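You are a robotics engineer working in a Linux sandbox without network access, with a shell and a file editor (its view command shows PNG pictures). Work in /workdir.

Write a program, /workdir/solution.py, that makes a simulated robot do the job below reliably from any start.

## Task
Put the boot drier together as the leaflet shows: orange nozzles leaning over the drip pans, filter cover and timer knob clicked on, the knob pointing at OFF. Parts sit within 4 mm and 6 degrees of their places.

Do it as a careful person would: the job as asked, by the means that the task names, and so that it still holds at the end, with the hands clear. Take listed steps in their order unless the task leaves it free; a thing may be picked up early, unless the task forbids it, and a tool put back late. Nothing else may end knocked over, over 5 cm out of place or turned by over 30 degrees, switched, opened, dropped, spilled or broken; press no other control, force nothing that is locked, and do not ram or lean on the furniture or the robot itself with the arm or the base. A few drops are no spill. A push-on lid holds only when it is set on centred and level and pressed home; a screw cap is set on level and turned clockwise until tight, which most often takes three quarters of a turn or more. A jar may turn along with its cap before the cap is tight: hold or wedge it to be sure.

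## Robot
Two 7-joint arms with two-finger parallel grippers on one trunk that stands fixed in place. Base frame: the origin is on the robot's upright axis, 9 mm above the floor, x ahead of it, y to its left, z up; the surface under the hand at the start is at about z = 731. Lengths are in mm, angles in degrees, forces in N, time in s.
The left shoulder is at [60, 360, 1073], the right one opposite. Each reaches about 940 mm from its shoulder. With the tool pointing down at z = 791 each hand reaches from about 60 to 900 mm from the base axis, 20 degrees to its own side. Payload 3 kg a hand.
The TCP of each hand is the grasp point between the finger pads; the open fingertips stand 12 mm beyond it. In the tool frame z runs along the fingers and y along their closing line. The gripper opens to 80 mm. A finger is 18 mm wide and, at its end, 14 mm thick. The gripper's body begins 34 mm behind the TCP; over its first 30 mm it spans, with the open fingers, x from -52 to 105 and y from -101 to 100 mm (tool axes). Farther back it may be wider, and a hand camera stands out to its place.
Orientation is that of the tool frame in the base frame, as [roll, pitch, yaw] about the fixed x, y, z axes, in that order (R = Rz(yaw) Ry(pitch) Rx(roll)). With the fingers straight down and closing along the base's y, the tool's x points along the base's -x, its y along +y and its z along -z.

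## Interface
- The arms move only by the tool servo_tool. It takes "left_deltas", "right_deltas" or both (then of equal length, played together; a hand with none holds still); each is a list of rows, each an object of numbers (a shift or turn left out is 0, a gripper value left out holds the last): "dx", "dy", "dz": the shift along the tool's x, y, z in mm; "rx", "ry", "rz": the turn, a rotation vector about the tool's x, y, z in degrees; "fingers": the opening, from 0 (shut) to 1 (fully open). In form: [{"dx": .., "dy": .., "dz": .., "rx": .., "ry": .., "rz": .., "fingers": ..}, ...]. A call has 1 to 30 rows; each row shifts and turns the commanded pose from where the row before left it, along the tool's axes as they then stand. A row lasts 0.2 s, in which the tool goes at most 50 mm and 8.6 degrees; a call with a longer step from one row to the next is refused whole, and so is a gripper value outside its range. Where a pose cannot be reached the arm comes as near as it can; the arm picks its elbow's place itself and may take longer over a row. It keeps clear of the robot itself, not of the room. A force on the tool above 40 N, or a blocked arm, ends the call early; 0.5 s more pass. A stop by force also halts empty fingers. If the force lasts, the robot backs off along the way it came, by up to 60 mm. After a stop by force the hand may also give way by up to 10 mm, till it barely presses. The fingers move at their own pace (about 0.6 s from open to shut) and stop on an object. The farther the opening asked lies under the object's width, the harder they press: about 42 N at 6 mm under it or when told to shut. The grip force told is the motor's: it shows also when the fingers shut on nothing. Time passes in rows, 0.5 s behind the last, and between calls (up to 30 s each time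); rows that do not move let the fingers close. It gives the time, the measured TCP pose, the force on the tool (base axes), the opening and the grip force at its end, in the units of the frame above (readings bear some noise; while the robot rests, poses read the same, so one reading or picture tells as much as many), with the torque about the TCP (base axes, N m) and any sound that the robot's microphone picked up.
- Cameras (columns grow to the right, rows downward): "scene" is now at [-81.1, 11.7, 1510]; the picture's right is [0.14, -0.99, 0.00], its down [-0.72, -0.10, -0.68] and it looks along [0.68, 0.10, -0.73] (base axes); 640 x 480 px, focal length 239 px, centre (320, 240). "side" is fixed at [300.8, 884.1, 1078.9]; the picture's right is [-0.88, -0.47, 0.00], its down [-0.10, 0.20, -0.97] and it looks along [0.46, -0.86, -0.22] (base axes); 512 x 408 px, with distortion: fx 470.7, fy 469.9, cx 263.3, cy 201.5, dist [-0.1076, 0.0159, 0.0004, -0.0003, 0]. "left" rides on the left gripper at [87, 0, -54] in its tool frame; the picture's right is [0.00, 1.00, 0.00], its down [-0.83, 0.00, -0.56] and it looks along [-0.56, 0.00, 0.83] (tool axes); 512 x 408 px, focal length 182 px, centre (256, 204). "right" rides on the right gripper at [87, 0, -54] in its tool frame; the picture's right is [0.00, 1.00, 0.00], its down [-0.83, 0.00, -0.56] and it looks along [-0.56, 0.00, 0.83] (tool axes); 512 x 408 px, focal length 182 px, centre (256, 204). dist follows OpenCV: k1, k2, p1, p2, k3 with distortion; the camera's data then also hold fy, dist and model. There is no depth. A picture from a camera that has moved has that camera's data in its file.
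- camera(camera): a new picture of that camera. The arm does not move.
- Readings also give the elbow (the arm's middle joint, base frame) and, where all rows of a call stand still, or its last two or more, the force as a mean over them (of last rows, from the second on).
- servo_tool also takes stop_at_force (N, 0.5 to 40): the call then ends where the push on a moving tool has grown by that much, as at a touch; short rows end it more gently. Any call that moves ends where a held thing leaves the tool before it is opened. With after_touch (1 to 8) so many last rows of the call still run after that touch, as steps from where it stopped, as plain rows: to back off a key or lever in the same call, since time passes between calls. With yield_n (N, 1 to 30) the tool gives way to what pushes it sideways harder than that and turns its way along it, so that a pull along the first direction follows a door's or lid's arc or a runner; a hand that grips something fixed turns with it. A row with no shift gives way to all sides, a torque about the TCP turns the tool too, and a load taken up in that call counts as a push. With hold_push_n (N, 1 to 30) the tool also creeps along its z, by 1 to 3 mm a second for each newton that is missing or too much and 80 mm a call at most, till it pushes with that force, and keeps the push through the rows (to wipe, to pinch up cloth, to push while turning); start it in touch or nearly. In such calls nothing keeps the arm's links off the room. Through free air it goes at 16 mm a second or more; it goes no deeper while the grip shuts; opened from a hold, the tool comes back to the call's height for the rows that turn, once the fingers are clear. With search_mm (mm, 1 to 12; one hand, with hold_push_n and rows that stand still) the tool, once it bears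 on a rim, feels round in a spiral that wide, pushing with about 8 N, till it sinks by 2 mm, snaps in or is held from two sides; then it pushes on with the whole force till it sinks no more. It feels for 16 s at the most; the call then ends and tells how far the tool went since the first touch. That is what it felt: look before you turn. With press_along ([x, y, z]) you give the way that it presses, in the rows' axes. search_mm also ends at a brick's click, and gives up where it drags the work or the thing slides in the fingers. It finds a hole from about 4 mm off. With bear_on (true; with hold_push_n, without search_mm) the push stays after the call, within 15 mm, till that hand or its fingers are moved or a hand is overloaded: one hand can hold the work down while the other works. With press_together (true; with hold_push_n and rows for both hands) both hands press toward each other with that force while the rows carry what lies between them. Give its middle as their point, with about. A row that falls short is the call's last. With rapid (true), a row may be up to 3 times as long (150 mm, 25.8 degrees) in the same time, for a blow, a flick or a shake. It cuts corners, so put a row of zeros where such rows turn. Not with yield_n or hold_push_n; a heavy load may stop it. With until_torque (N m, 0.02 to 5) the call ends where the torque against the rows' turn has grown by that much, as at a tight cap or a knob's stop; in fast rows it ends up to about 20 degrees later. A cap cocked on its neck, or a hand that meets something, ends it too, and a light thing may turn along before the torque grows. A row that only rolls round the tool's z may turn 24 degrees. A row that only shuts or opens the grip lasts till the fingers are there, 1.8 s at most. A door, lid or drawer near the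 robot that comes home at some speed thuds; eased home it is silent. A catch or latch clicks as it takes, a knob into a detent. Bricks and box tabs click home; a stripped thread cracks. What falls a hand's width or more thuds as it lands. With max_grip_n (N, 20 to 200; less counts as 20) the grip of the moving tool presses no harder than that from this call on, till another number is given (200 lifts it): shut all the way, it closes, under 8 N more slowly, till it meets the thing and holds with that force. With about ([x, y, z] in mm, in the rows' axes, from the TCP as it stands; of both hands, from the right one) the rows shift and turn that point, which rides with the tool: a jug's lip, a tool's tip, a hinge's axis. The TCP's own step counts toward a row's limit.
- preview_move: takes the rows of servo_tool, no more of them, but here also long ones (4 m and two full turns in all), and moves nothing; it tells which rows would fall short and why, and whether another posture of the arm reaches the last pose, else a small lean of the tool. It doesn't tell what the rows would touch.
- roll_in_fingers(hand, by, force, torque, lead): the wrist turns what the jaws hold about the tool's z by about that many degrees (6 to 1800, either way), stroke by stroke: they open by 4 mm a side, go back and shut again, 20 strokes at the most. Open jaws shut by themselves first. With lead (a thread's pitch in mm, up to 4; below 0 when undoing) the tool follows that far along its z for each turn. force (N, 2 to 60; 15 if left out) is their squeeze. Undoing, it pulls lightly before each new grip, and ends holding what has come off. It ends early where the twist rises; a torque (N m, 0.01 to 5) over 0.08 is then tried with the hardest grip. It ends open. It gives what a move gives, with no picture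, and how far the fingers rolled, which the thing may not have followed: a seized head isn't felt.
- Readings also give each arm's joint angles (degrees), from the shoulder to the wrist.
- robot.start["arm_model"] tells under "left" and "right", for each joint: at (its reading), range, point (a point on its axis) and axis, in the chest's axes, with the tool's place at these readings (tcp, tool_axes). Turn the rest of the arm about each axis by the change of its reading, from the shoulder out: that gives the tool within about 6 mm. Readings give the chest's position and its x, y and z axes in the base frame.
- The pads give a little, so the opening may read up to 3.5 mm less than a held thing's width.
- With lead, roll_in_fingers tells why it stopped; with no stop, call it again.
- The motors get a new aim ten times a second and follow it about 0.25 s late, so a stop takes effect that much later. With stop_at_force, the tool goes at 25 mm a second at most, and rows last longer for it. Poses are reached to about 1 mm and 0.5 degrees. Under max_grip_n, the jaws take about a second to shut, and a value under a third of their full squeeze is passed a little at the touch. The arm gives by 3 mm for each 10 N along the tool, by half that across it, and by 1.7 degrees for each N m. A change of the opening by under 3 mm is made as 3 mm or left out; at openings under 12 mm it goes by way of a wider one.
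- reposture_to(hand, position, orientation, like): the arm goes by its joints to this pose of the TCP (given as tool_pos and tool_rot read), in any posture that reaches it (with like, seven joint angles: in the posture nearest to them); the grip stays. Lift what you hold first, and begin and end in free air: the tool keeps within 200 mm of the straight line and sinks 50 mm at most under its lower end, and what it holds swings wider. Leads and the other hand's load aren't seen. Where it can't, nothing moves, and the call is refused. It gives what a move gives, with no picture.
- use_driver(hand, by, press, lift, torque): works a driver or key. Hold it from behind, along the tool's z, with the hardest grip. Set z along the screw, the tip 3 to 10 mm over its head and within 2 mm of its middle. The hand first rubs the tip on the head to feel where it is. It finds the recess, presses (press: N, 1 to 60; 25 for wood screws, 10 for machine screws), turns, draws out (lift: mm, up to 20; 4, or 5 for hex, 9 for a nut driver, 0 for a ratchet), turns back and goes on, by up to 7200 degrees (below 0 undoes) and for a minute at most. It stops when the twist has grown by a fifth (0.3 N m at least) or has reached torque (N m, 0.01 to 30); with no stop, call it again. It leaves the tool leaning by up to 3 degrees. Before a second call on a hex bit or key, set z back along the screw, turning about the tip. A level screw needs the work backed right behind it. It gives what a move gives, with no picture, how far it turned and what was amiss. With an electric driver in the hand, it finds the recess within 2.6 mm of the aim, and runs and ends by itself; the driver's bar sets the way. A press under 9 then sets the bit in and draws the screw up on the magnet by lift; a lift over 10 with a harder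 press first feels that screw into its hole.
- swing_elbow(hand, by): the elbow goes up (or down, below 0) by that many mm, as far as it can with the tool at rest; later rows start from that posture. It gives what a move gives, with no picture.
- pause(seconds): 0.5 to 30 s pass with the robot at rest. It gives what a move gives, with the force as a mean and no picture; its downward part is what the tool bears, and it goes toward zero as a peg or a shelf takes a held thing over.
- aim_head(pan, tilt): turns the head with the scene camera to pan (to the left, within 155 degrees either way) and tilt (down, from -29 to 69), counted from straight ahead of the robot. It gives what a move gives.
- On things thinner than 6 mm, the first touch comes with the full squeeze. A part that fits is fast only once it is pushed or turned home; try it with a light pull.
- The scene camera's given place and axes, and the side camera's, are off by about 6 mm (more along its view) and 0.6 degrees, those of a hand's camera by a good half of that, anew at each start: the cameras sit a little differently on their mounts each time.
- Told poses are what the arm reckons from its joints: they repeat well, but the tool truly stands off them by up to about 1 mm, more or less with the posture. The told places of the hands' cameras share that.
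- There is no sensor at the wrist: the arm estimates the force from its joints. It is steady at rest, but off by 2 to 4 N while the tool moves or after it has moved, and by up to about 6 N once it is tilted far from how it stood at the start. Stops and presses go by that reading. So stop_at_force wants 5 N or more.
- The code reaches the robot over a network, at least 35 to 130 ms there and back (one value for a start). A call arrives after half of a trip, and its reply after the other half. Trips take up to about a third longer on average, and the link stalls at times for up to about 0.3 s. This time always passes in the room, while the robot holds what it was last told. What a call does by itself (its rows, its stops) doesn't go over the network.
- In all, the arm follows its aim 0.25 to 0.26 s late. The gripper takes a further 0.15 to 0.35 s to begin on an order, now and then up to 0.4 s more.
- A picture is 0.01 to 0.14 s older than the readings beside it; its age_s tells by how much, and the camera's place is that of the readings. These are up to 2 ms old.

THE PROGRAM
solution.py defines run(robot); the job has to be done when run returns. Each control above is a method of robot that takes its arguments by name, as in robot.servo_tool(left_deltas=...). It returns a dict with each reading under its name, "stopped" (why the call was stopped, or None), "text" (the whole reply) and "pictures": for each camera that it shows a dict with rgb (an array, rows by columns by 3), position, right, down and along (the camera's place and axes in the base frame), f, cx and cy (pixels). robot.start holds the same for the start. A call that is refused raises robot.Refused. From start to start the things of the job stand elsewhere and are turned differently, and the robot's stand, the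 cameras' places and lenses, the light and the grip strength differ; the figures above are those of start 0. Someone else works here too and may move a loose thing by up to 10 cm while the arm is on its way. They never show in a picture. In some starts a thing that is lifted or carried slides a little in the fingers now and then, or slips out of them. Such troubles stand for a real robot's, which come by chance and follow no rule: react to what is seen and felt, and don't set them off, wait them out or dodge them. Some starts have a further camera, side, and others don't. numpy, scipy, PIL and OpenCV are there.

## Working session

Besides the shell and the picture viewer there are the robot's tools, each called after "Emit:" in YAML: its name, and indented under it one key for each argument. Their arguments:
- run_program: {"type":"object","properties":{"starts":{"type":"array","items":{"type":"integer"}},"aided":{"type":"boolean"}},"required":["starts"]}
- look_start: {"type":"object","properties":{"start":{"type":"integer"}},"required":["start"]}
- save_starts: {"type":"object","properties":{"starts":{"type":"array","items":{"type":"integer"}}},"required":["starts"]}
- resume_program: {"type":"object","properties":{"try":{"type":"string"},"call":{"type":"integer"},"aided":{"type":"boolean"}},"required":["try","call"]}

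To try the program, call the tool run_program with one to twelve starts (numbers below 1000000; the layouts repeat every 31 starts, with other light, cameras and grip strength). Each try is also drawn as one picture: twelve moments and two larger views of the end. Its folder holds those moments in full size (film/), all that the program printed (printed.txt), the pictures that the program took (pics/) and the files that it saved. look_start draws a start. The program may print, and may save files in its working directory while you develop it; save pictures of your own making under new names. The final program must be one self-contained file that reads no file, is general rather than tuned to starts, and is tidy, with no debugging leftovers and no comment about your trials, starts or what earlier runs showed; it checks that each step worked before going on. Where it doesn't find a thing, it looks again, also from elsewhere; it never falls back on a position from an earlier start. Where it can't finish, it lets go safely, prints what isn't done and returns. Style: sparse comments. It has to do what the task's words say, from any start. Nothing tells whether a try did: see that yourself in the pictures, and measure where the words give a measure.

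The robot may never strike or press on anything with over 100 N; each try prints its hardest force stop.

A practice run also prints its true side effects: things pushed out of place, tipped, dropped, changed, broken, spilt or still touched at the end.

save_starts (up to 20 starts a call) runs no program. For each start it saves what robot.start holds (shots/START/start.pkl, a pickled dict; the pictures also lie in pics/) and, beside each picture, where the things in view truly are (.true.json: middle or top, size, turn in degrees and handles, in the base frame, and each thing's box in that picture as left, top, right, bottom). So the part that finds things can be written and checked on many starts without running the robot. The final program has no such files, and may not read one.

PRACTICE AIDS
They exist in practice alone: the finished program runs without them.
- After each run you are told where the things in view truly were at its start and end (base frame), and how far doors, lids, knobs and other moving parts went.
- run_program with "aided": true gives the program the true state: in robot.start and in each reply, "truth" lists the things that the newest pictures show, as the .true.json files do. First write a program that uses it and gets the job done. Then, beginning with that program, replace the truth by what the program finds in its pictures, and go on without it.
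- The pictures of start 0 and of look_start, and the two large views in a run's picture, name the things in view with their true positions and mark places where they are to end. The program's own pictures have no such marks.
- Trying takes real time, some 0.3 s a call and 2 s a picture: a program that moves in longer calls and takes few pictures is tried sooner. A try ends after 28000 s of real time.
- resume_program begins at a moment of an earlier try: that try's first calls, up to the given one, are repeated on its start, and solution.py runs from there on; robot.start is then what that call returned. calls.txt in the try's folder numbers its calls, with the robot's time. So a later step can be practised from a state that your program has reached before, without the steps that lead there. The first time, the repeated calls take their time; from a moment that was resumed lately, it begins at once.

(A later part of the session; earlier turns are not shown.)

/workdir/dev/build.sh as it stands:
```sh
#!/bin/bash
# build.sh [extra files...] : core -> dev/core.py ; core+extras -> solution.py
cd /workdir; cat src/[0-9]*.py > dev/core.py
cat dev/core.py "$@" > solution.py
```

```bash
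cd /workdir && cat src/60_plan.py src/65_planner.py; grep -n "def read_marks" -A45 src/*.py | cut -d- -f3- | head -90
```

```text
# ---------------------------------------------------------------- choosing grasps and ways

ROOMY = 14.0
CARRY_COST, AWKWARD = 15.0, 28.0
MIDDLE = np.array([550, 0, 750])


def shell(xs, ys, zs, spacing):
    """Points on the faces of a box."""
    points = block(*[np.linspace(a, b, int(np.ceil((b - a) / spacing)) + 1) for a, b in (xs, ys, zs)])
    return points[((points == points.min(0)) | (points == points.max(0))).any(1)]


def finger_points():
    points = shell((-9, 9), (0, 14), (-34, 12), 5)
    up = np.clip((-5 - points[:, 2]) / 15, 0, 1)
    return points * np.c_[1 + 0.17 * up, 1 + 0.86 * up, np.ones(len(up))]


def gripper_points():
    palm = shell((-20, 20), (-102, 102), (-104, -34), 10)
    palm[:, 0] *= 1 + (-34 - palm[:, 2]) / 110
    return np.vstack([palm[palm[:, 2] > -100], shell((-53, -20), (-16, 16), (-80, -42), 9),
                      shell((76, 112), (-14, 14), (-84, -46), 9), np.linspace((30, 0, -85), (80, 0, -66), 7)])


FINGER_POINTS, GRIPPER_POINTS = finger_points(), gripper_points()
GRIPPER_CORNERS = np.array([(-9, 0, 12), (9, 0, 12), (-55, 0, -40), (114, 0, -44)])
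WRIST_BALLS = np.array([(0, 0, -z) for z in range(125, 250, 25)] + [(0, y, -130) for y in (-55, 55)])


def clearances(hand, tools, openings, bodies, floor, enough=ROOMY):
    """For each tool pose, the least gap between arm and things. Gaps at the fingers, well known, count double."""
    wrist, forearm, _, _ = hand.posture(tools)
    aside = unit(np.cross(forearm, tools[:, :3, 2]))
    arm = np.stack([wrist - back * forearm + by * aside for back in range(0, 300, 60) for by in (-70, 0, 70)], 1)
    finger = FINGER_POINTS + (np.zeros(len(tools)) + openings)[:, None, None] / 2 * Y
    gaps = np.full(len(tools), enough)
    for points, radius, scale in [(spread(tools, np.hstack([finger, finger * (1, -1, 1)])), 0, 2),
                                  (spread(tools, GRIPPER_POINTS), 2, 1), (spread(tools, WRIST_BALLS), 50, 1),
                                  (arm, 62, 1)]:
        away = distances(points.reshape(-1, 3), bodies, radius + enough).reshape(points.shape[:2])
        gaps = np.minimum(gaps, scale * (np.minimum(away, points[..., 2] - floor).min(1) - radius))
    return gaps


def ramp(value, bad, good):
    return np.where(value < bad, np.inf, 10 * np.clip((good - value) / (good - bad), 0, 1) ** 2)


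def reach_costs(hand, tools):
    """How awkward each tool pose is for the arm; infinite where it can't be had."""
    lean = np.degrees(np.arccos(np.clip(-tools[:, 2, 2], -1, 1)))
    costs, able = np.full(len(tools), np.inf), lean < 66
    tools = tools[able]
    wrist, forearm, span, roll = hand.posture(tools)
    spare = LONGEST - np.maximum(span, hand.posture(shift(60 * Z) @ tools)[2] - 3)
    wrist_bend = np.minimum(dot(tools[:, :3, 2], np.cross(unit(np.cross(Z, forearm)), forearm)),
                            dot(unit((tools @ shift(-FLANGE * Z))[:, :3, 3] - wrist), forearm) + 0.05)
    costs[able] = (1.3 * ramp(spare, -1, 35) + 3 * ramp(spare, -1, 5) + ramp(span, 270, 380)
                   + ramp(wrist_bend, 0.25, 0.55) + ramp(ROLL_HALF - abs(roll - ROLL_MIDDLE), 10, 30)
                   + (lean[able] / 20) ** 2 + ramp(hand.side * tools[:, 1, 3], -300, 50) / 2)
    for failed in hand.failures:
        apart = abs(tools - failed)
        costs[able] += 8 * ((norm(apart[:, :2, 3]) < 30) & (apart[:, :3, :3].max((1, 2)) < 0.35))
    return costs


def loose_opening(width, twist=0):
    return np.minimum(width + 12 + abs(twist) / 2, OPEN)


@functools.cache
def fitting_grasps(kind):
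    """Which of a kind's grasps keep the gripper, but for its pads, off the part itself."""
    palm = GRIPPER_POINTS[norm(GRIPPER_POINTS) < 80] + 3 * Z

    def gap(grasp, opening):
        finger = FINGER_POINTS + opening / 2 * Y
        points = apply(grasp, np.vstack([finger, finger * (1, -1, 1), palm]))
        return min(solid.outer.distance(points).min() for solid in kind.shape.solids[:3])

    return np.array([gap(grasp, loose_opening(width)) > 1 and gap(grasp, width) > -1.2
                     for grasp, width in zip(kind.grasps, kind.widths)])


@functools.cache
def straightening_grasps(kind, twist):
    """Which grasps, come down askew by the twist, still get both pads on their faces and so turn the part straight."""
    pad = block(range(-9, 10, 2), [0], np.linspace(-5, 12, 10))

    def bears(grasp, aside):
        points = apply(grasp, pad) + aside * np.cross(grasp[:3, 1], Z)
        return min(solid.outer.distance(points).min() for solid in kind.shape.solids) < -1

    asides = kind.widths / 2 * np.tan(np.radians(abs(twist))) + 6
    return np.array([not twist or (bears(grasp, aside) and bears(grasp, -aside))
                     for grasp, aside in zip(kind.grasps, asides)])


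class Stop:
    """A pose at which a part may be taken up or set down, with the cost of each hand's each grasp there.
    The gaps to other things are worked out only for the grasps that are asked about."""

    def __init__(self, hands, place, bodies, floor, twists=(0,)):
        self.hands, self.place, self.bodies, self.floor, kind = hands, place, bodies, floor, place.kind
        self.twists, self.twins = (np.array(a) for a in zip(*itertools.product(twists, kind.twins)))
        ways, grasps = np.indices((len(self.twins), len(kind.grasps))).reshape(2, -1)
        tools = self.tools(ways, grasps)
        sight = unit((tools @ CAMERA)[:, :3, 3] - place.centre)
        lowest = spread(tools, GRIPPER_CORNERS)[..., 2].min(1) - floor
        costs = kind.dislikes[grasps] + ramp(norm(sight[:, :2]), -0.5, 0.6) + abs(self.twists[ways]) * 0.8
        holding = np.concatenate([fitting_grasps(kind) & straightening_grasps(kind, twist) for twist in self.twists])
        costs[(lowest < 1) | ~holding] = np.inf
        able = np.isfinite(costs)
        self.costs = np.tile(costs, (len(hands), 1))
        self.costs[:, able] += [reach_costs(hand, tools[able]) for hand in hands]
        self.costs = self.costs.reshape(len(hands), len(self.twins), -1)
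        self.best = self.costs.min(1).ravel()
        self.checked = ~np.isfinite(self.best)

    def tools(self, ways, grasps):
        tools = self.place.world @ self.twins[ways] @ self.place.kind.grasps[grasps]
        if self.twists.any():
            tips, twists = tools @ shift(12 * Z), Rotation.from_rotvec(np.outer(self.twists[ways], Z), degrees=True)
            tips[:, :3, :3] = twists.as_matrix() @ tips[:, :3, :3]
            return tips @ shift(-12 * Z)
        return tools

    def check(self, holds):
        kind, holds = self.place.kind, holds[~self.checked[holds]]
        asked = np.isin(np.arange(len(self.best)), holds).reshape(len(self.hands), 1, -1) & np.isfinite(self.costs)
        for hand, costs, which in zip(self.hands, self.costs, asked):
            ways, grasps = np.nonzero(which)
            if len(ways):
                tools, openings = self.tools(ways, grasps), loose_opening(kind.widths[grasps], self.twists[ways])
                entries = tools.copy()
                entries[:, :3, 3] -= tools[:, :3, 2] * kind.slides[grasps, None]
                gaps = clearances(hand, entries, openings, self.bodies + [self.place], self.floor)
                if kind.slides[grasps].any():
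                    gaps = np.minimum(gaps, clearances(hand, tools, openings, self.bodies, self.floor))
                if self.place.parent:
                    gaps = np.minimum(gaps, 2 * clearances(hand, tools, kind.widths[grasps], self.bodies, self.floor))
                costs[which] += ramp(gaps, 2, ROOMY)
        self.best, self.checked[holds] = self.costs.min(1).ravel(), True

    def least(self):
        while not self.checked[self.best.argmin()]:
            self.check(np.argsort(np.where(self.checked, np.inf, self.best))[:30])
        return self.best.min()


class Carry:
    """One hand takes a part up by one grasp and sets it down at a target."""

    def __init__(self, source, hold, target, cost):
        self.part, self.target, self.cost, kind = source.place, target.place, cost, source.place.kind
        index, grasp = divmod(hold, len(kind.grasps))
        way = source.costs[index, :, grasp].argmin()
        self.hand, self.width, self.slide = source.hands[index], kind.widths[grasp], kind.slides[grasp]
        self.twist = source.twists[way]
        self.opening = loose_opening(self.width, self.twist)
        self.grasp = inv(self.part.world) @ source.tools([way], [grasp])[0]
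        self.held = inv(target.twins[target.costs[index, :, grasp].argmin()] @ kind.grasps[grasp])


Drag = collections.namedtuple("Drag", "part hand tool by")


def first_carry(start, between, goals):
    """The first carry of the cheapest chain of carries from the start to a goal, or None."""
    stops = [start] + between + goals
    while True:
        costs = np.array([stop.best for stop in stops])
        togo = np.r_[np.full(1 + len(between), np.inf), np.zeros(len(goals))]
        for _ in range(4 if between else 1):
            onward = costs + togo[:, None]
            total = costs + onward.min(0) + CARRY_COST
            togo = np.minimum(togo, total.min(1))
        if togo[0] == np.inf:
            return None
        at, chain = 0, []
        while togo[at] > 0:
            hold = total[at].argmin()
            source, at = stops[at], onward[:, hold].argmin()
            chain.append((source, hold, stops[at]))
        unsure = [(one, other) for one, hold, other in chain if not (one.checked[hold] and other.checked[hold])]
        if not unsure:
            return Carry(*chain[0], togo[0])
        for one, other in unsure:
            holds = np.argsort(np.where(one.checked & other.checked, np.inf, one.best + other.best))[:30]
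            one.check(holds)
            other.check(holds)


class Planner:
    """Chooses the next move: a part to its seat, or whatever has to be shifted or turned over before that."""

    def __init__(self, bench, hands):
        self.bench, self.hands = bench, hands
        self.weighed_at, self.track, self.buried = None, [], None

    def stop(self, place, without=(), more=()):
        bodies = [body for body in (*self.bench.bodies, *more) if body is not place and body not in without]
        twisting = place in self.bench.loose and place.upright and not place.kind.flat
        return Stop(self.hands, place, bodies, self.bench.height, (0, -15, 15, -30, 30, -45, 45) if twisting else (0,))

    def spots(self, part, taken):
        """A few free places on the table, handy and near the part."""
        bench = self.bench
        places, inset = bench.ground
        places = np.c_[places, np.full(len(places), bench.height)]
        room = distances(places, [body for body in (*bench.bodies, *taken) if body is not part], 130)
        if bench.unit_lost:
            room = np.minimum(room, distances(places, [bench.unit], 230) - 100)
        far = np.array([norm(places[:, :2] - hand.shoulder[:2]) for hand in self.hands])
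        merit = (room - norm(places - part.centre) / 15 - np.maximum(far.min(0) - 620, 0) / 3
                 - np.maximum(far.max(0) - 720, 0) / 10 - np.maximum(180 - inset, 0) / 2)
        spots = []
        for i in np.argsort(-merit):
            if room[i] > part.shape.radius + 10 and len(spots) < 3 and all(norm(places[i] - s) > 100 for s in spots):
                spots.append(places[i])
        return spots

    def unloading(self, hand, part):
        """The best pose of the hand over a free place for what it holds, if there is one."""
        bench, options = self.bench, []
        others = [body for body in bench.bodies if body is not part]
        spun = np.array([turn(spin * Z) @ pose(hand.frame[:3, :3]) for spin in range(0, 360, 30)])
        for spot in self.spots(part, ()):
            tools = shift(spot + 20 * Z) @ spun
            costs = reach_costs(hand, tools) - clearances(hand, tools, OPEN, others, -np.inf, 30.0)
            options.append((costs.min(), shift((20 + 2 * part.shape.radius) * Z) @ tools[costs.argmin()]))
        return [tool for cost, tool in sorted(options, key=first)[:1] if cost < np.inf]

    def carry(self, part, seat, without=(), taken=()):
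        """The first carry on a part's way to a seat, or, with no seat, to standing in a free place.
        A part that can't be stood up is turned as far as it can be, and left to tip over by itself."""
        kind, without = part.kind, [part, *without]
        start = self.stop(part, without)
        goals = [self.stop(seat, without)] if seat and (part.upright or part.shape is not KNOB) else []
        least = sum(stop.least() for stop in [start] + goals)
        if least == np.inf:
            return None
        carry = first_carry(start, [], goals)
        if carry and carry.cost < least + 2.5 * CARRY_COST:
            return carry
        places = [shift(spot) @ turn(spin * Z) for spot in self.spots(part, taken) for spin in range(0, 360, 30)]

        def table(*stances):
            return [self.stop(Part(kind, place @ stance), without) for place in places for stance in stances]

        standing, lying = table(kind.stances[0]), [] if part.upright else table(*kind.stances[1:])
        carry = first_carry(start, lying + standing * bool(goals), goals or standing)
        down = -part.world[2, :3]
        axis = unit(np.cross(-Z, down) + 0.1 * X * (down[2] > 0.99))
        for tilt, up in [(10, 0), (10, 4), (10, 8)] + [(tilt, 8) for tilt in range(15, 130, 15)]:
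            if not carry and tilt < angle(down, -Z) - 50:
                carry = first_carry(start, lying, table(shift(up * Z) @ kind.resting_on(apply(turn(tilt * axis), -Z))))
        return carry

    def ways_out(self, part, others):
        """How far it is from each place on the table, round the things, to a free and handy one."""
        places = self.bench.ground[0]
        room = distances(np.c_[places, np.full(len(places), self.bench.height)], others, 70)
        tree = cKDTree(places)
        links = tree.sparse_distance_matrix(tree, 45).multiply(1 + 30 * (1 - room / 70) ** 4)
        goals = [tree.query(spot[:2])[1] for spot in self.spots(part, ()) or [MIDDLE]]
        return dijkstra(links.tocsr(), indices=goals, min_only=True)

    def drag(self, part, without=()):
        """A way to draw a hemmed-in part into the open, with the fingertips on its top."""
        bench, centre = self.bench, part.centre
        others = [body for body in bench.bodies if body is not part and body not in without]
        points = apply(part.world, part.shape.edges[::3, 0])
        ways, togo = [], self.ways_out(part, others)
        for by in np.vstack([prism(disc(length * part.shape.radius), 0) for length in (1.3, 2.6)]):
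            gaps = [distances(points + share * by, others, 40).min() for share in np.linspace(0, 1, 7)]
            if min(gaps) > min(gaps[0], 3) - 1:
                visits = sum(norm(lost.centre - centre - by) < 25 for lost in bench.losses[part.kind])
                away = norm(bench.ground[0] - (centre + by)[:2])
                ways.append((gaps[-1] - 40 * visits - (togo + 2 * away)[away < away.min() + 20].min() / 2, by))
        ways = sorted(ways, key=first, reverse=True)[:16:3]
        spots = centre + np.outer((0, 10, 20, 30), unit((MIDDLE - centre) * (1, 1, 0))) + 100 * Z
        depths = [part.shape.cast(apply(inv(part.world), spot), -part.world[2:3, :3])[0][0] for spot in spots]
        tips = [spot - (min(depth, 100) - 1) * Z for spot, depth in zip(spots, depths) if depth <= depths[0] + 6]
        leans = np.vstack([(0, 0, 0)] + [prism(disc(2 * lean), 0) for lean in (16, 32, 48)])
        tools = np.array([shift(norm(lean) / 6 * Z) @ turn(lean) @ pointing(12 * Z, spin)
                          for lean in leans for spin in range(0, 360, 15)])
        tools, off_centre = np.vstack([shift(tip) @ tools for tip in tips]), norm(tips - tips[0]).repeat(len(tools))
        options = []
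        for (merit, by), hand in itertools.product(ways, self.hands):
            costs = reach_costs(hand, tools) + reach_costs(hand, shift(by) @ tools) + off_centre - merit
            for share in (0, 1, 0.5):
                able = costs < np.inf
                if able.any():
                    gaps = clearances(hand, shift(share * by) @ tools[able], 0, others, bench.height)
                    costs[able] += ramp(gaps, 2, ROOMY)
            if costs.min() < np.inf:
                options.append((costs.min(), Drag(part, hand, tools[costs.argmin()], by)))
        return min(options, key=first, default=(0, None))[1]

    def make_room(self, part, seat, taken, movable, plan):
        """The first carry of a neighbour without which the plan finds a move for a part."""
        away = {other: min(norm(other.centre - end.centre) for end in (part, seat or part))
                for other in movable if other is not part and other not in taken}
        near = [other for other in away if away[other] < 250]
        others = sorted(near, key=lambda other: (bool(other.seat), away[other]))
        if not plan(others):
            return None
        count = next(count for count in range(len(others) + 1) if plan(others[:count + 1]))
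        return any_of(self.advance(self.bench.topmost(other), None, (*taken, part)) for other in others[count::-1])

    def advance(self, part, seat=None, taken=()):
        """The part's own first carry, or else that of a loose part that is in its way."""
        carry = self.carry(part, seat, (), taken)
        if carry or sum(body in self.bench.parts for body in taken) > 1:
            return carry
        return self.make_room(part, seat, taken, self.bench.loose, lambda gone: self.carry(part, seat, gone, taken))

    def dig_out(self, part, seat=None):
        """For a part that can't be got at: draws it out, or takes seated parts off again."""
        def plan(gone=()):
            return self.carry(part, seat, gone) or (fallen and self.drag(part, gone))

        self.buried = part
        fallen = (part.kind.flat or not part.upright) and not self.carry(part, None)
        movable = [other for other in self.bench.parts if not (other.seat and other.kind.flat)]
        return plan() or self.make_room(part, seat, (), movable, plan)

    def shut_in(self, coming):
        """The loose parts that the coming things would touch or make hard to get at."""
        loose, found = self.bench.loose, []
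        for part in loose:
            gap = distances(apply(part.world, part.shape.edges[::3, 0]), coming, 200).min()
            later = self.stop(part, loose, coming[-1:]).least() if gap < 200 else 0
            if gap < 15 or (later > AWKWARD and later > self.stop(part, loose).least() + 10):
                found.append(part)
        return found

    def choose_track(self):
        """The poses through which to slide the unit so that its seats and the parts behind it can be reached."""
        bench, options = self.bench, []
        step = 18 * unit(((350, 0, 0) - bench.unit.centre) * (1, 1, 0))
        track = [Part(BASE, shift(count * step) @ bench.unit.frame) for count in range(10)]
        behind = [part for part in bench.loose if (part.centre - bench.unit.centre) @ step < 0]
        gone = bench.parts + [bench.unit]
        for count, end in enumerate(track[:-1]):
            seats = [Part(seat.kind, seat.frame, end) for seat in bench.seats]
            stops = [self.stop(seats[i], gone, [end] + seats[:i]) for i in map(bench.seats.index, bench.empty)]
            stops += [self.stop(part, gone, [end] + seats[:3]) for part in behind]
            trouble = sum(np.clip(stop.least() - AWKWARD, 0, 100) for stop in stops)
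            options.append((trouble + 2 * count + 10 * (count > 0), count))
            if trouble < 2:
                break
        count = min(options)[1]
        return track[:count + 2] if count else []

    def shift_unit(self):
        """If the unit has to come nearer: a carry that clears its way, or at last its own."""
        bench = self.bench
        if self.weighed_at is None or norm(bench.unit.centre - self.weighed_at) > 10:
            self.weighed_at, self.track = bench.unit.centre, self.choose_track()
        if not self.track:
            return None
        blockers = self.shut_in(self.track)
        if blockers:
            return any_of(self.advance(part, None, self.track) for part in blockers)
        riders = [part for part in bench.parts if part.seat]
        return first_carry(self.stop(bench.unit), [], [self.stop(self.track[-1], [bench.unit] + riders)])

    def pairings(self):
        """The next step's parts and seats, the most promising pair first."""
        seats = [seat for seat in self.bench.empty if seat.kind is self.bench.empty[0].kind]
        parts = [part for part in self.bench.loose if part.kind is seats[0].kind]
        if len(parts) == len(seats) == 2:
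            stops = {place: self.stop(place, parts) for place in parts + seats}

            def cost(part, seat):
                carry = first_carry(stops[part], [], [stops[seat]])
                return carry.cost if carry else 70

            parts = min(parts, parts[::-1], key=lambda order: sum(map(cost, order, seats)))
        return [(part, seat) for seat in seats for part in parts]

    def next_move(self):
        bench = self.bench
        buried = self.buried and any_of(part for part in bench.loose if part.kind is self.buried.kind
                                        and norm(part.centre - self.buried.centre) < 110)
        if buried and buried.kind is not bench.empty[0].kind:
            move = self.advance(buried) or self.dig_out(buried)
        else:
            move = self.shift_unit()
        if not move:
            pairs = self.pairings()
            move = any_of(plan(*pair) for plan in (self.carry, self.advance, self.dig_out) for pair in pairs)
        if isinstance(move, Carry) and move.target in bench.seats:
            move = any_of(self.advance(part) for part in self.shut_in([move.target]) if part is not move.part) or move
        if isinstance(move, Carry) and move.part is buried:
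            self.buried = None
        return move


src/35_seek.py:69:def read_marks(views, part, scene):
    """Settles what a loose part's outline leaves open."""
    if part.kind.pattern:
        set_right_way_up(views, part, scene)
    if part.shape is KNOB and part.world[2, 2] > 0.9:
        find_mark(views, part, scene)


class Volume:
    """The paints that some pictures show at the nodes of a grid in space."""

    def __init__(self, views, low, high, pitch, screens=()):
        self.low, self.pitch = np.array(low, float), pitch
        self.size = tuple(np.ceil((high - self.low) / pitch).astype(int))
        self.nodes = nodes = self.low + pitch * np.indices(self.size).reshape(3, -1).T
        self.counts = np.zeros((len(nodes), HIDDEN + 1), np.uint8)
        for view in views:
            self.counts[np.arange(len(nodes)), view.paint_at(nodes, screens)] += 1
        self.seen = np.maximum(len(views) - self.counts[:, HIDDEN], min(len(views), 3)).astype(np.float32)

    def clear(self, bodies):
        taken = distances(self.nodes, bodies, 3) < 3
        self.counts[taken] = 0
        self.counts[taken, TABLE] = self.seen[taken]

    def table_top(self):
        """Places in the grid's lowest layer that lie well within the table's edges, and how far."""
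        wood = (self.counts[:, TABLE] > 0.6 * self.seen).reshape(self.size)[..., 0]
        wood = ndimage.binary_fill_holes(ndimage.binary_opening(wood, iterations=3))
        inset = ndimage.distance_transform_edt(np.pad(wood, 1))[1:-1:5, 1:-1:5] * self.pitch
        return self.nodes.reshape(*self.size, 3)[::5, ::5, 0, :2][inset > 80], inset[inset > 80]

    def votes(self, shape, against):
        weights = {TABLE: -against, GREY: -against / 2, **LOOKS[shape]}
        votes = sum(self.counts[:, paint] * np.float32(w) for paint, w in weights.items()) / self.seen
        return votes.clip(-against / 3, 1).reshape(self.size)

    def footprint(self, shape):
        """The pose, up to a half turn, at which a big thing's foot fits the grid's lowest layer best."""
        margin = int(shape.radius / self.pitch) + 4
        votes = np.pad(self.votes(shape, 2)[..., 0], margin)
        nodes = self.pitch * block(*[np.arange(-margin, margin + 1)] * 2, [0])
        found = []
        for spin in range(-180, 0, 3):
            out = (abs(apply(turn(-spin * Z), nodes)) - shape.high)[:, :2].max(1).reshape(2 * margin + 1, -1)
            inside, around = np.where(out < -15, 0.3, out < 0), (out > 0) & (out < 15)
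```

```bash
cd /workdir && dev/build.sh && cp solution.py old/solution_ctx11a.py && cp -r src old/src_ctx11a && python -c "import solution" && awk 'length>120' solution.py | wc -l && wc solution.py && grep -n "truth\|open(\|pickle\|print(" solution.py; python -m pyflakes solution.py 2>&1 | head
```

```text
0
  2037  11945 102405 solution.py
640:    def footprint(self, shape):
1074:        self.unit = self.best_fit(views, Part(BASE, shift(-10 * Z) @ floor.footprint(UNIT)), (0, 180),
1080:        self.leaflet = Body(LEAFLET, floor.footprint(LEAFLET))
1182:            frame = self.floor(views).footprint(UNIT)
1684:                print(trouble)
2004:            print(trouble)
2032:        print(f"Gave up: {reason}. Not in place:", ", ".join(seat.kind.name for seat in job.bench.empty) or "unknown")
2037:        print(f"The hand isn't parked: {reason}")
python3.13: No module named pyflakes
```

Emit:
run_program:
  starts: [524,525,526,527,528,529,530,531,532,533,534,535]

```text
start 524: the program ran to its end; ended at 766 s after 409 calls; force stops 0; side effects: none; picture: runs/047_start524/film.png
truly, at the start (base frame, mm): drier unit middle [703.0, 116.0, 776.0], turned -84.0 degrees; boot duct middle [499.0, 448.0, 788.0], turned 151.0 degrees; boot nozzle middle [812.0, 339.0, 786.0], turned 167.0 degrees; glove duct middle [842.0, 157.0, 768.0], turned -26.0 degrees; glove paddle middle [563.0, 369.0, 787.0], turned 130.0 degrees; drip pan middle [415.0, 203.0, 750.0], turned -14.0 degrees; boot duct middle [798.0, -135.0, 788.0], turned -70.0 degrees; boot nozzle middle [770.0, -264.0, 786.0], turned -42.0 degrees; glove duct middle [789.0, -192.0, 768.0], turned 101.0 degrees; glove paddle middle [643.0, -166.0, 787.0], turned -10.0 degrees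; drip pan middle [501.0, -131.0, 750.0], turned 96.0 degrees; air filter middle [466.0, 119.0, 752.0], turned 4.0 degrees; cedar block middle [862.0, 16.0, 754.0], turned 102.0 degrees; filter cover middle [486.0, -38.0, 755.0], turned 61.0 degrees; timer knob middle [525.0, -199.0, 751.0], turned 175.0 degrees
truly, at the end (base frame, mm): drier unit middle [657.0, 104.0, 776.0], turned -84.0 degrees; boot duct middle [693.0, 219.0, 841.0], turned -84.0 degrees; boot nozzle middle [679.0, 217.0, 916.0], turned -84.0 degrees; glove duct middle [707.0, 148.0, 821.0], turned -84.0 degrees; glove paddle middle [707.0, 147.0, 879.0], turned 96.0 degrees; drip pan middle [608.0, 204.0, 803.0], turned 96.0 degrees; boot duct middle [717.0, 0.0, 841.0], turned -84.0 degrees; boot nozzle middle [703.0, -1.0, 916.0], turned -84.0 degrees; glove duct middle [715.0, 73.0, 821.0], turned 96.0 degrees; glove paddle middle [714.0, 73.0, 879.0], turned -84.0 degrees; drip pan middle [631.0, -5.0, 803.0], turned 96.0 degrees; air filter middle [612.0, 130.0, 806.0], turned 96.0 degrees; cedar block middle [665.0, 105.0, 807.0], turned -67.0 degrees; filter cover middle [612.0, 129.0, 808.0], turned 96.0 degrees; timer knob middle [616.0, 59.0, 804.0], turned -82.0 degrees; splash guard middle [780.0, -854.0, 752.0], turned -81.0 degrees

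start 525: the program ran to its end; ended at 763 s after 388 calls; force stops 0; side effects: none; picture: runs/047_start525/film.png
truly, at the start (base frame, mm): drier unit middle [769.0, 116.0, 769.0], turned -89.0 degrees; boot duct middle [634.0, 190.0, 781.0], turned -94.0 degrees; boot nozzle middle [600.0, 333.0, 779.0], turned 51.0 degrees; glove duct middle [625.0, 249.0, 761.0], turned 112.0 degrees; glove paddle middle [778.0, 374.0, 780.0], turned 41.0 degrees; drip pan middle [466.0, 166.0, 743.0], turned -12.0 degrees; boot duct middle [801.0, -96.0, 781.0], turned 156.0 degrees; boot nozzle middle [741.0, -324.0, 779.0], turned -164.0 degrees; glove duct middle [646.0, -267.0, 761.0], turned -14.0 degrees; glove paddle middle [637.0, -44.0, 780.0], turned -163.0 degrees; drip pan middle [616.0, -126.0, 743.0], turned -4.0 degrees; air filter middle [623.0, 23.0, 745.0], turned -105.0 degrees; cedar block middle [433.0, 84.0, 747.0], turned -99.0 degrees; filter cover middle [514.0, 71.0, 748.0], turned 176.0 degrees; timer knob middle [563.0, -240.0, 744.0], turned 125.0 degrees
truly, at the end (base frame, mm): drier unit middle [769.0, 116.0, 769.0], turned -89.0 degrees; boot duct middle [816.0, 227.0, 834.0], turned 91.0 degrees; boot nozzle middle [803.0, 227.0, 909.0], turned -89.0 degrees; glove duct middle [822.0, 155.0, 814.0], turned 91.0 degrees; glove paddle middle [824.0, 78.0, 872.0], turned -89.0 degrees; drip pan middle [730.0, 222.0, 796.0], turned -89.0 degrees; boot duct middle [818.0, 7.0, 834.0], turned 91.0 degrees; boot nozzle middle [805.0, 7.0, 909.0], turned -89.0 degrees; glove duct middle [823.0, 79.0, 814.0], turned -89.0 degrees; glove paddle middle [822.0, 155.0, 872.0], turned -90.0 degrees; drip pan middle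 [732.0, 12.0, 796.0], turned -89.0 degrees; air filter middle [726.0, 146.0, 798.0], turned -89.0 degrees; cedar block middle [777.0, 117.0, 800.0], turned 36.0 degrees; filter cover middle [726.0, 146.0, 801.0], turned -89.0 degrees; timer knob middle [723.0, 76.0, 797.0], turned -89.0 degrees; splash guard middle [658.0, -861.0, 745.0], turned -88.0 degrees

start 526: the program ran to its end; ended at 699 s after 383 calls; force stops 0; side effects: none; picture: runs/047_start526/film.png
truly, at the start (base frame, mm): drier unit middle [719.0, -5.0, 770.0], turned -89.0 degrees; boot duct middle [780.0, 270.0, 782.0], turned -158.0 degrees; boot nozzle middle [643.0, 223.0, 779.0], turned -170.0 degrees; glove duct middle [849.0, 144.0, 762.0], turned -76.0 degrees; glove paddle middle [534.0, 257.0, 780.0], turned 27.0 degrees; drip pan middle [548.0, 164.0, 743.0], turned -97.0 degrees; boot duct middle [594.0, -135.0, 782.0], turned -172.0 degrees; boot nozzle middle [620.0, -307.0, 779.0], turned -46.0 degrees; glove duct middle [592.0, -78.0, 762.0], turned 88.0 degrees; glove paddle middle [669.0, -201.0, 780.0], turned -24.0 degrees; drip pan middle [456.0, -125.0, 743.0], turned -18.0 degrees; air filter middle [447.0, 80.0, 745.0], turned -101.0 degrees; cedar block middle [658.0, -409.0, 747.0], turned 85.0 degrees; filter cover middle [437.0, -32.0, 749.0], turned 165.0 degrees; timer knob middle [490.0, -215.0, 744.0], turned -62.0 degrees
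truly, at the end (base frame, mm): drier unit middle [719.0, -5.0, 770.0], turned -89.0 degrees; boot duct middle [766.0, 106.0, 835.0], turned -90.0 degrees; boot nozzle middle [752.0, 106.0, 909.0], turned -89.0 degrees; glove duct middle [774.0, -42.0, 815.0], turned -89.0 degrees; glove paddle middle [772.0, 34.0, 872.0], turned 91.0 degrees; drip pan middle [680.0, 100.0, 796.0], turned 91.0 degrees; boot duct middle [768.0, -114.0, 835.0], turned 90.0 degrees; boot nozzle middle [755.0, -114.0, 909.0], turned -90.0 degrees; glove duct middle [772.0, 34.0, 815.0], turned 91.0 degrees; glove paddle middle [774.0, -42.0, 872.0], turned -89.0 degrees; drip pan middle [683.0, -110.0, 796.0], turned 91.0 degrees; air filter middle [677.0, 25.0, 799.0], turned -89.0 degrees; cedar block middle [727.0, -4.0, 800.0], turned 176.0 degrees; filter cover middle [676.0, 25.0, 802.0], turned 91.0 degrees; timer knob middle [673.0, -45.0, 798.0], turned -90.0 degrees; splash guard middle [632.0, -968.0, 745.0], turned -89.0 degrees

start 527: the program ran to its end; ended at 1415 s after 705 calls; force stops 0; side effects: none; picture: runs/047_start527/film.png
truly, at the start (base frame, mm): drier unit middle [802.0, 125.0, 778.0], turned -91.0 degrees; boot duct middle [831.0, 449.0, 790.0], turned -89.0 degrees; boot nozzle middle [967.0, 296.0, 788.0], turned -45.0 degrees; glove duct middle [627.0, 127.0, 770.0], turned -172.0 degrees; glove paddle middle [627.0, 276.0, 789.0], turned -66.0 degrees; drip pan middle [777.0, 368.0, 752.0], turned -141.0 degrees; boot duct middle [815.0, -129.0, 790.0], turned -61.0 degrees; boot nozzle middle [864.0, -285.0, 788.0], turned -154.0 degrees; glove duct middle [487.0, -157.0, 770.0], turned -149.0 degrees; glove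 paddle middle [676.0, -169.0, 789.0], turned 8.0 degrees; drip pan middle [539.0, -51.0, 752.0], turned -105.0 degrees; air filter middle [627.0, 186.0, 754.0], turned 140.0 degrees; cedar block middle [753.0, -95.0, 756.0], turned 64.0 degrees; filter cover middle [663.0, 24.0, 757.0], turned -97.0 degrees; timer knob middle [675.0, -93.0, 753.0], turned -48.0 degrees
truly, at the end (base frame, mm): drier unit middle [802.0, 125.0, 778.0], turned -91.0 degrees; boot duct middle [852.0, 233.0, 843.0], turned 89.0 degrees; boot nozzle middle [839.0, 234.0, 918.0], turned -92.0 degrees; glove duct middle [857.0, 162.0, 823.0], turned -91.0 degrees; glove paddle middle [855.0, 86.0, 881.0], turned 88.0 degrees; drip pan middle [766.0, 231.0, 805.0], turned 89.0 degrees; boot duct middle [847.0, 14.0, 843.0], turned -92.0 degrees; boot nozzle middle [833.0, 14.0, 918.0], turned -92.0 degrees; glove duct middle [854.0, 86.0, 823.0], turned -92.0 degrees; glove paddle middle [857.0, 162.0, 881.0], turned 89.0 degrees; drip pan middle [761.0, 21.0, 805.0], turned -91.0 degrees; air filter middle [760.0, 156.0, 808.0], turned -91.0 degrees; cedar block middle [810.0, 125.0, 809.0], turned 51.0 degrees; filter cover middle [760.0, 156.0, 810.0], turned -91.0 degrees; timer knob middle [755.0, 86.0, 806.0], turned -91.0 degrees; splash guard middle [715.0, -812.0, 754.0], turned -90.0 degrees
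no proper hold on the filter cover
the drip pan left the fingers
the glove duct left the fingers
the glove paddle doesn't go in
the glove paddle doesn't go in
the boot nozzle left the fingers

start 528: the program ran to its end; ended at 869 s after 429 calls; force stops 0; side effects: none; picture: runs/047_start528/film.png
truly, at the start (base frame, mm): drier unit middle [648.0, 77.0, 766.0], turned -88.0 degrees; boot duct middle [590.0, 364.0, 778.0], turned -127.0 degrees; boot nozzle middle [733.0, 275.0, 775.0], turned -127.0 degrees; glove duct middle [493.0, 148.0, 758.0], turned -8.0 degrees; glove paddle middle [857.0, 304.0, 776.0], turned 118.0 degrees; drip pan middle [478.0, 217.0, 739.0], turned -102.0 degrees; boot duct middle [826.0, 91.0, 778.0], turned 128.0 degrees; boot nozzle middle [807.0, -181.0, 775.0], turned 69.0 degrees; glove duct middle [807.0, -46.0, 758.0], turned -105.0 degrees; glove paddle middle [696.0, -187.0, 776.0], turned -47.0 degrees; drip pan middle [512.0, -154.0, 739.0], turned -84.0 degrees; air filter middle [424.0, 87.0, 741.0], turned 22.0 degrees; cedar block middle [411.0, -126.0, 743.0], turned 77.0 degrees; filter cover middle [484.0, 11.0, 744.0], turned -73.0 degrees; timer knob middle [699.0, -269.0, 740.0], turned 18.0 degrees
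truly, at the end (base frame, mm): drier unit middle [648.0, 77.0, 766.0], turned -88.0 degrees; boot duct middle [701.0, -31.0, 831.0], turned 93.0 degrees; boot nozzle middle [679.0, 189.0, 905.0], turned -86.0 degrees; glove duct middle [701.0, 117.0, 811.0], turned -88.0 degrees; glove paddle middle [702.0, 117.0, 868.0], turned 92.0 degrees; drip pan middle [614.0, -29.0, 792.0], turned 92.0 degrees; boot duct middle [692.0, 189.0, 831.0], turned -87.0 degrees; boot nozzle middle [688.0, -31.0, 905.0], turned -87.0 degrees; glove duct middle [703.0, 42.0, 811.0], turned -88.0 degrees; glove paddle middle [703.0, 42.0, 868.0], turned 93.0 degrees; drip pan middle [606.0, 180.0, 792.0], turned -88.0 degrees; air filter middle [605.0, 106.0, 795.0], turned -88.0 degrees; cedar block middle [657.0, 78.0, 796.0], turned 33.0 degrees; filter cover middle [605.0, 106.0, 797.0], turned 92.0 degrees; timer knob middle [604.0, 36.0, 793.0], turned -86.0 degrees; splash guard middle [595.0, -849.0, 741.0], turned -90.0 degrees
the drip pan isn't where it was
the boot duct is held across its corners

start 529: the program ran to its end; ended at 849 s after 485 calls; force stops 0; side effects: none; picture: runs/047_start529/film.png
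truly, at the start (base frame, mm): drier unit middle [667.0, 175.0, 766.0], turned -86.0 degrees; boot duct middle [454.0, 285.0, 778.0], turned 131.0 degrees; boot nozzle middle [669.0, 503.0, 775.0], turned -4.0 degrees; glove duct middle [858.0, 126.0, 758.0], turned 73.0 degrees; glove paddle middle [718.0, 371.0, 776.0], turned 138.0 degrees; drip pan middle [536.0, 435.0, 739.0], turned -144.0 degrees; boot duct middle [763.0, -41.0, 778.0], turned -21.0 degrees; boot nozzle middle [797.0, -163.0, 775.0], turned -72.0 degrees; glove duct middle [431.0, -17.0, 758.0], turned 153.0 degrees; glove paddle middle [616.0, -231.0, 776.0], turned -58.0 degrees; drip pan middle [559.0, -36.0, 739.0], turned 165.0 degrees; air filter middle [483.0, 202.0, 741.0], turned -95.0 degrees; cedar block middle [696.0, -264.0, 743.0], turned 162.0 degrees; filter cover middle [443.0, 107.0, 745.0], turned 132.0 degrees; timer knob middle [710.0, -160.0, 740.0], turned 4.0 degrees; leaflet middle [1001.0, -167.0, 863.0], turned -89.0 degrees
truly, at the end (base frame, mm): drier unit middle [667.0, 175.0, 766.0], turned -86.0 degrees; boot duct middle [723.0, 69.0, 831.0], turned 94.0 degrees; boot nozzle middle [693.0, 287.0, 905.0], turned -85.0 degrees; glove duct middle [718.0, 216.0, 811.0], turned 94.0 degrees; glove paddle middle [724.0, 140.0, 868.0], turned 96.0 degrees; drip pan middle [621.0, 277.0, 792.0], turned 94.0 degrees; boot duct middle [707.0, 288.0, 831.0], turned -85.0 degrees; boot nozzle middle [709.0, 68.0, 905.0], turned -86.0 degrees; glove duct middle [724.0, 141.0, 811.0], turned -86.0 degrees; glove paddle middle [719.0, 216.0, 868.0], turned -86.0 degrees; drip pan middle [637.0, 67.0, 792.0], turned 95.0 degrees; air filter middle [623.0, 201.0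, 797.0], turned -85.0 degrees; cedar block middle [675.0, 175.0, 796.0], turned -2.0 degrees; filter cover middle [623.0, 201.0, 798.0], turned -86.0 degrees; timer knob middle [624.0, 131.0, 794.0], turned -85.0 degrees; splash guard middle [702.0, -778.0, 741.0], turned -85.0 degrees
the drip pan left the fingers
the drip pan isn't where it was
the glove duct left the fingers

start 530: the program ran to its end; ended at 773 s after 427 calls; force stops 0; side effects: none; picture: runs/047_start530/film.png
truly, at the start (base frame, mm): drier unit middle [674.0, 23.0, 777.0], turned -88.0 degrees; boot duct middle [673.0, 237.0, 790.0], turned -24.0 degrees; boot nozzle middle [765.0, 245.0, 787.0], turned -37.0 degrees; glove duct middle [876.0, 20.0, 770.0], turned 93.0 degrees; glove paddle middle [679.0, 389.0, 788.0], turned -94.0 degrees; drip pan middle [389.0, 215.0, 751.0], turned -91.0 degrees; boot duct middle [598.0, -367.0, 790.0], turned 41.0 degrees; boot nozzle middle [596.0, -227.0, 787.0], turned 56.0 degrees; glove duct middle [827.0, -289.0, 770.0], turned -56.0 degrees; glove paddle middle [490.0, -42.0, 788.0], turned 127.0 degrees; drip pan middle [542.0, -123.0, 751.0], turned 80.0 degrees; air filter middle [524.0, 59.0, 753.0], turned -65.0 degrees; cedar block middle [712.0, -186.0, 755.0], turned 125.0 degrees; filter cover middle [407.0, 87.0, 756.0], turned 149.0 degrees; timer knob middle [545.0, -301.0, 752.0], turned 39.0 degrees
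truly, at the end (base frame, mm): drier unit middle [675.0, 23.0, 777.0], turned -88.0 degrees; boot duct middle [719.0, 135.0, 842.0], turned 92.0 degrees; boot nozzle middle [705.0, 135.0, 917.0], turned -89.0 degrees; glove duct middle [730.0, -13.0, 822.0], turned 91.0 degrees; glove paddle middle [727.0, 63.0, 880.0], turned 92.0 degrees; drip pan middle [641.0, -84.0, 804.0], turned -88.0 degrees; boot duct middle [727.0, -85.0, 842.0], turned -88.0 degrees; boot nozzle middle [714.0, -86.0, 917.0], turned -89.0 degrees; glove duct middle [727.0, 63.0, 822.0], turned -88.0 degrees; glove paddle middle [729.0, -13.0, 880.0], turned 91.0 degrees; drip pan middle [633.0, 127.0, 804.0], turned 92.0 degrees; air filter middle [632.0, 51.0, 808.0], turned -88.0 degrees; cedar block middle [683.0, 24.0, 808.0], turned -120.0 degrees; filter cover middle [631.0, 51.0, 809.0], turned -88.0 degrees; timer knob middle [630.0, -19.0, 805.0], turned -88.0 degrees; splash guard middle [636.0, -909.0, 753.0], turned -88.0 degrees
the drip pan left the fingers
the glove paddle left the fingers

start 531: the program ran to its end; ended at 725 s after 390 calls; force stops 0; side effects: none; picture: runs/047_start531/film.png
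truly, at the start (base frame, mm): drier unit middle [718.0, 118.0, 778.0], turned -85.0 degrees; boot duct middle [860.0, 257.0, 790.0], turned 14.0 degrees; boot nozzle middle [696.0, 486.0, 787.0], turned -153.0 degrees; glove duct middle [815.0, 324.0, 770.0], turned -6.0 degrees; glove paddle middle [663.0, 333.0, 788.0], turned -144.0 degrees; drip pan middle [525.0, 312.0, 751.0], turned 125.0 degrees; boot duct middle [721.0, -79.0, 790.0], turned -57.0 degrees; boot nozzle middle [815.0, -160.0, 787.0], turned -31.0 degrees; glove duct middle [640.0, -106.0, 770.0], turned 77.0 degrees; glove paddle middle [783.0, -255.0, 788.0], turned -149.0 degrees; drip pan middle [525.0, -40.0, 751.0], turned -147.0 degrees; air filter middle [450.0, 171.0, 753.0], turned -134.0 degrees; cedar block middle [719.0, -255.0, 755.0], turned 138.0 degrees; filter cover middle [453.0, 63.0, 756.0], turned 63.0 degrees; timer knob middle [548.0, -205.0, 752.0], turned 56.0 degrees
truly, at the end (base frame, mm): drier unit middle [718.0, 118.0, 778.0], turned -85.0 degrees; boot duct middle [756.0, 232.0, 843.0], turned -85.0 degrees; boot nozzle middle [743.0, 230.0, 917.0], turned -85.0 degrees; glove duct middle [769.0, 161.0, 823.0], turned -85.0 degrees; glove paddle middle [769.0, 162.0, 880.0], turned -85.0 degrees; drip pan middle [671.0, 219.0, 804.0], turned 95.0 degrees; boot duct middle [775.0, 13.0, 843.0], turned -85.0 degrees; boot nozzle middle [761.0, 12.0, 917.0], turned -86.0 degrees; glove duct middle [775.0, 85.0, 823.0], turned 94.0 degrees; glove paddle middle [775.0, 85.0, 880.0], turned 94.0 degrees; drip pan middle [689.0, 10.0, 804.0], turned 95.0 degrees; air filter middle [673.0, 144.0, 807.0], turned -85.0 degrees; cedar block middle [726.0, 119.0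, 808.0], turned 122.0 degrees; filter cover middle [673.0, 145.0, 809.0], turned -85.0 degrees; timer knob middle [675.0, 75.0, 805.0], turned -85.0 degrees; splash guard middle [748.0, -807.0, 753.0], turned -83.0 degrees
things have changed round the timer knob

start 532: the program ran to its end; ended at 865 s after 485 calls; force stops 0; side effects: none; picture: runs/047_start532/film.png
truly, at the start (base frame, mm): drier unit middle [752.0, 252.0, 781.0], turned -6.0 degrees; boot duct middle [446.0, 504.0, 793.0], turned 9.0 degrees; boot nozzle middle [657.0, 426.0, 790.0], turned -54.0 degrees; glove duct middle [537.0, 508.0, 773.0], turned -70.0 degrees; glove paddle middle [842.0, 439.0, 791.0], turned -1.0 degrees; drip pan middle [481.0, 388.0, 754.0], turned 55.0 degrees; boot duct middle [487.0, 70.0, 793.0], turned 144.0 degrees; boot nozzle middle [733.0, -28.0, 790.0], turned 66.0 degrees; glove duct middle [638.0, 95.0, 773.0], turned -46.0 degrees; glove paddle middle [732.0, -137.0, 791.0], turned -91.0 degrees; drip pan middle [585.0, -45.0, 754.0], turned -98.0 degrees; air filter middle [512.0, 152.0, 756.0], turned 162.0 degrees; cedar block middle [661.0, -57.0, 758.0], turned -10.0 degrees; filter cover middle [537.0, 264.0, 759.0], turned -71.0 degrees; timer knob middle [619.0, -219.0, 755.0], turned -55.0 degrees; leaflet middle [974.0, -101.0, 878.0], turned -86.0 degrees
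truly, at the end (base frame, mm): drier unit middle [725.0, 240.0, 781.0], turned -4.0 degrees; boot duct middle [619.0, 296.0, 846.0], turned 175.0 degrees; boot nozzle middle [617.0, 282.0, 920.0], turned -5.0 degrees; glove duct middle [767.0, 291.0, 826.0], turned -4.0 degrees; glove paddle middle [690.0, 297.0, 883.0], turned 175.0 degrees; drip pan middle [827.0, 195.0, 807.0], turned -4.0 degrees; boot duct middle [838.0, 281.0, 846.0], turned 176.0 degrees; boot nozzle middle [837.0, 267.0, 920.0], turned -4.0 degrees; glove duct middle [691.0, 297.0, 826.0], turned 175.0 degrees; glove paddle middle [768.0, 291.0, 883.0], turned 176.0 degrees; drip pan middle [618.0, 210.0, 807.0], turned -5.0 degrees; air filter middle [692.0, 201.0, 809.0], turned 177.0 degrees; cedar block middle [726.0, 248.0, 811.0], turned -92.0 degrees; filter cover middle [692.0, 201.0, 812.0], turned 176.0 degrees; timer knob middle [762.0, 192.0, 808.0], turned -2.0 degrees; pot stand middle [651.0, -923.0, 780.0], turned -86.0 degrees
things have changed round the timer knob
the cedar block isn't where it was
the boot nozzle doesn't sit as it should

start 533: the program ran to its end; ended at 760 s after 409 calls; force stops 0; side effects: none; picture: runs/047_start533/film.png
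truly, at the start (base frame, mm): drier unit middle [764.0, 46.0, 778.0], turned -94.0 degrees; boot duct middle [567.0, 347.0, 791.0], turned -52.0 degrees; boot nozzle middle [783.0, 278.0, 788.0], turned -54.0 degrees; glove duct middle [909.0, 425.0, 771.0], turned -82.0 degrees; glove paddle middle [646.0, 416.0, 789.0], turned 9.0 degrees; drip pan middle [583.0, 254.0, 752.0], turned 117.0 degrees; boot duct middle [570.0, -196.0, 791.0], turned 0.0 degrees; boot nozzle middle [769.0, -180.0, 788.0], turned -164.0 degrees; glove duct middle [620.0, -190.0, 771.0], turned -79.0 degrees; glove paddle middle [881.0, -76.0, 789.0], turned -71.0 degrees; drip pan middle [519.0, -10.0, 752.0], turned -120.0 degrees; air filter middle [552.0, 135.0, 754.0], turned 95.0 degrees; cedar block middle [428.0, -49.0, 756.0], turned 134.0 degrees; filter cover middle [617.0, 9.0, 757.0], turned -40.0 degrees; timer knob middle [440.0, -116.0, 753.0], turned 152.0 degrees; leaflet middle [1017.0, -268.0, 876.0], turned -95.0 degrees
truly, at the end (base frame, mm): drier unit middle [764.0, 46.0, 778.0], turned -94.0 degrees; boot duct middle [821.0, 152.0, 843.0], turned 86.0 degrees; boot nozzle middle [808.0, 153.0, 918.0], turned -94.0 degrees; glove duct middle [821.0, 79.0, 823.0], turned -95.0 degrees; glove paddle middle [821.0, 79.0, 881.0], turned 85.0 degrees; drip pan middle [735.0, 153.0, 805.0], turned -94.0 degrees; boot duct middle [803.0, -68.0, 843.0], turned -94.0 degrees; boot nozzle middle [790.0, -67.0, 918.0], turned -94.0 degrees; glove duct middle [815.0, 4.0, 823.0], turned 86.0 degrees; glove paddle middle [815.0, 5.0, 881.0], turned -94.0 degrees; drip pan middle [718.0, -56.0, 805.0], turned -94.0 degrees; air filter middle [725.0, 79.0, 808.0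], turned -94.0 degrees; cedar block middle [772.0, 45.0, 809.0], turned 116.0 degrees; filter cover middle [725.0, 79.0, 810.0], turned 86.0 degrees; timer knob middle [715.0, 10.0, 806.0], turned -94.0 degrees; splash guard middle [610.0, -850.0, 754.0], turned -93.0 degrees

start 534: the program ran to its end; ended at 1192 s after 598 calls; force stops 0; side effects: none; picture: runs/047_start534/film.png
truly, at the start (base frame, mm): drier unit middle [783.0, 37.0, 771.0], turned -99.0 degrees; boot duct middle [903.0, 27.0, 783.0], turned 165.0 degrees; boot nozzle middle [797.0, 288.0, 780.0], turned 89.0 degrees; glove duct middle [876.0, 404.0, 763.0], turned -117.0 degrees; glove paddle middle [628.0, 368.0, 781.0], turned 113.0 degrees; drip pan middle [654.0, 229.0, 744.0], turned -169.0 degrees; boot duct middle [805.0, -366.0, 783.0], turned 109.0 degrees; boot nozzle middle [849.0, -212.0, 780.0], turned 121.0 degrees; glove duct middle [652.0, 28.0, 763.0], turned 171.0 degrees; glove paddle middle [751.0, -245.0, 781.0], turned -20.0 degrees; drip pan middle [544.0, -150.0, 744.0], turned -172.0 degrees; air filter middle [603.0, 162.0, 746.0], turned 172.0 degrees; cedar block middle [637.0, -134.0, 748.0], turned 156.0 degrees; filter cover middle [569.0, 48.0, 749.0], turned 37.0 degrees; timer knob middle [568.0, -266.0, 745.0], turned 51.0 degrees
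truly, at the end (base frame, mm): drier unit middle [782.0, 38.0, 771.0], turned -99.0 degrees; boot duct middle [846.0, 139.0, 836.0], turned -99.0 degrees; boot nozzle middle [800.0, -76.0, 910.0], turned -98.0 degrees; glove duct middle [830.0, -8.0, 816.0], turned -98.0 degrees; glove paddle middle [841.0, 67.0, 873.0], turned -99.0 degrees; drip pan middle [761.0, 148.0, 797.0], turned -99.0 degrees; boot duct middle [813.0, -78.0, 836.0], turned -98.0 degrees; boot nozzle middle [833.0, 142.0, 910.0], turned -99.0 degrees; glove duct middle [841.0, 67.0, 816.0], turned 81.0 degrees; glove paddle middle [830.0, -8.0, 873.0], turned 82.0 degrees; drip pan middle [729.0, -61.0, 797.0], turned -98.0 degrees; air filter middle [745.0, 74.0, 801.0], turned -98.0 degrees; cedar block middle [790.0, 36.0, 801.0], turned 94.0 degrees; filter cover middle [745.0, 74.0, 802.0], turned 81.0 degrees; timer knob middle [730.0, 5.0, 798.0], turned -98.0 degrees; splash guard middle [528.0, -889.0, 746.0], turned -100.0 degrees
the air filter isn't where it was
things have changed round the timer knob
the boot nozzle left the fingers
the boot nozzle doesn't sit as it should
the boot nozzle left the fingers
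the boot nozzle doesn't sit as it should

start 535: the program ran to its end; ended at 1316 s after 674 calls; force stops 0; side effects: none; picture: runs/047_start535/film.png
truly, at the start (base frame, mm): drier unit middle [715.0, 75.0, 777.0], turned -98.0 degrees; boot duct middle [806.0, 491.0, 789.0], turned 100.0 degrees; boot nozzle middle [917.0, 256.0, 787.0], turned 126.0 degrees; glove duct middle [533.0, 232.0, 769.0], turned 85.0 degrees; glove paddle middle [712.0, 346.0, 788.0], turned -150.0 degrees; drip pan middle [431.0, 263.0, 751.0], turned 87.0 degrees; boot duct middle [458.0, -151.0, 789.0], turned 150.0 degrees; boot nozzle middle [676.0, -126.0, 787.0], turned -94.0 degrees; glove duct middle [828.0, -178.0, 769.0], turned 162.0 degrees; glove paddle middle [763.0, -156.0, 788.0], turned -131.0 degrees; drip pan middle [577.0, -172.0, 751.0], turned 74.0 degrees; air filter middle [549.0, 36.0, 753.0], turned -138.0 degrees; cedar block middle [698.0, -222.0, 755.0], turned 68.0 degrees; filter cover middle [436.0, 73.0, 756.0], turned -21.0 degrees; timer knob middle [607.0, -252.0, 752.0], turned -142.0 degrees
truly, at the end (base frame, mm): drier unit middle [715.0, 75.0, 777.0], turned -98.0 degrees; boot duct middle [777.0, 178.0, 842.0], turned 83.0 degrees; boot nozzle middle [763.0, 179.0, 917.0], turned -97.0 degrees; glove duct middle [773.0, 106.0, 822.0], turned -98.0 degrees; glove paddle middle [773.0, 106.0, 880.0], turned -100.0 degrees; drip pan middle [692.0, 183.0, 804.0], turned 82.0 degrees; boot duct middle [748.0, -41.0, 842.0], turned 83.0 degrees; boot nozzle middle [734.0, -39.0, 917.0], turned -97.0 degrees; glove duct middle [764.0, 30.0, 822.0], turned -97.0 degrees; glove paddle middle [764.0,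 30.0, 880.0], turned -97.0 degrees; drip pan middle [663.0, -25.0, 804.0], turned -98.0 degrees; air filter middle [677.0, 110.0, 807.0], turned -98.0 degrees; cedar block middle [723.0, 73.0, 808.0], turned -33.0 degrees; filter cover middle [677.0, 110.0, 809.0], turned 82.0 degrees; timer knob middle [664.0, 41.0, 805.0], turned -97.0 degrees; splash guard middle [691.0, -831.0, 753.0], turned -86.0 degrees
the air filter doesn't go in
the drip pan left the fingers
the glove paddle left the fingers
the boot duct left the fingers
```

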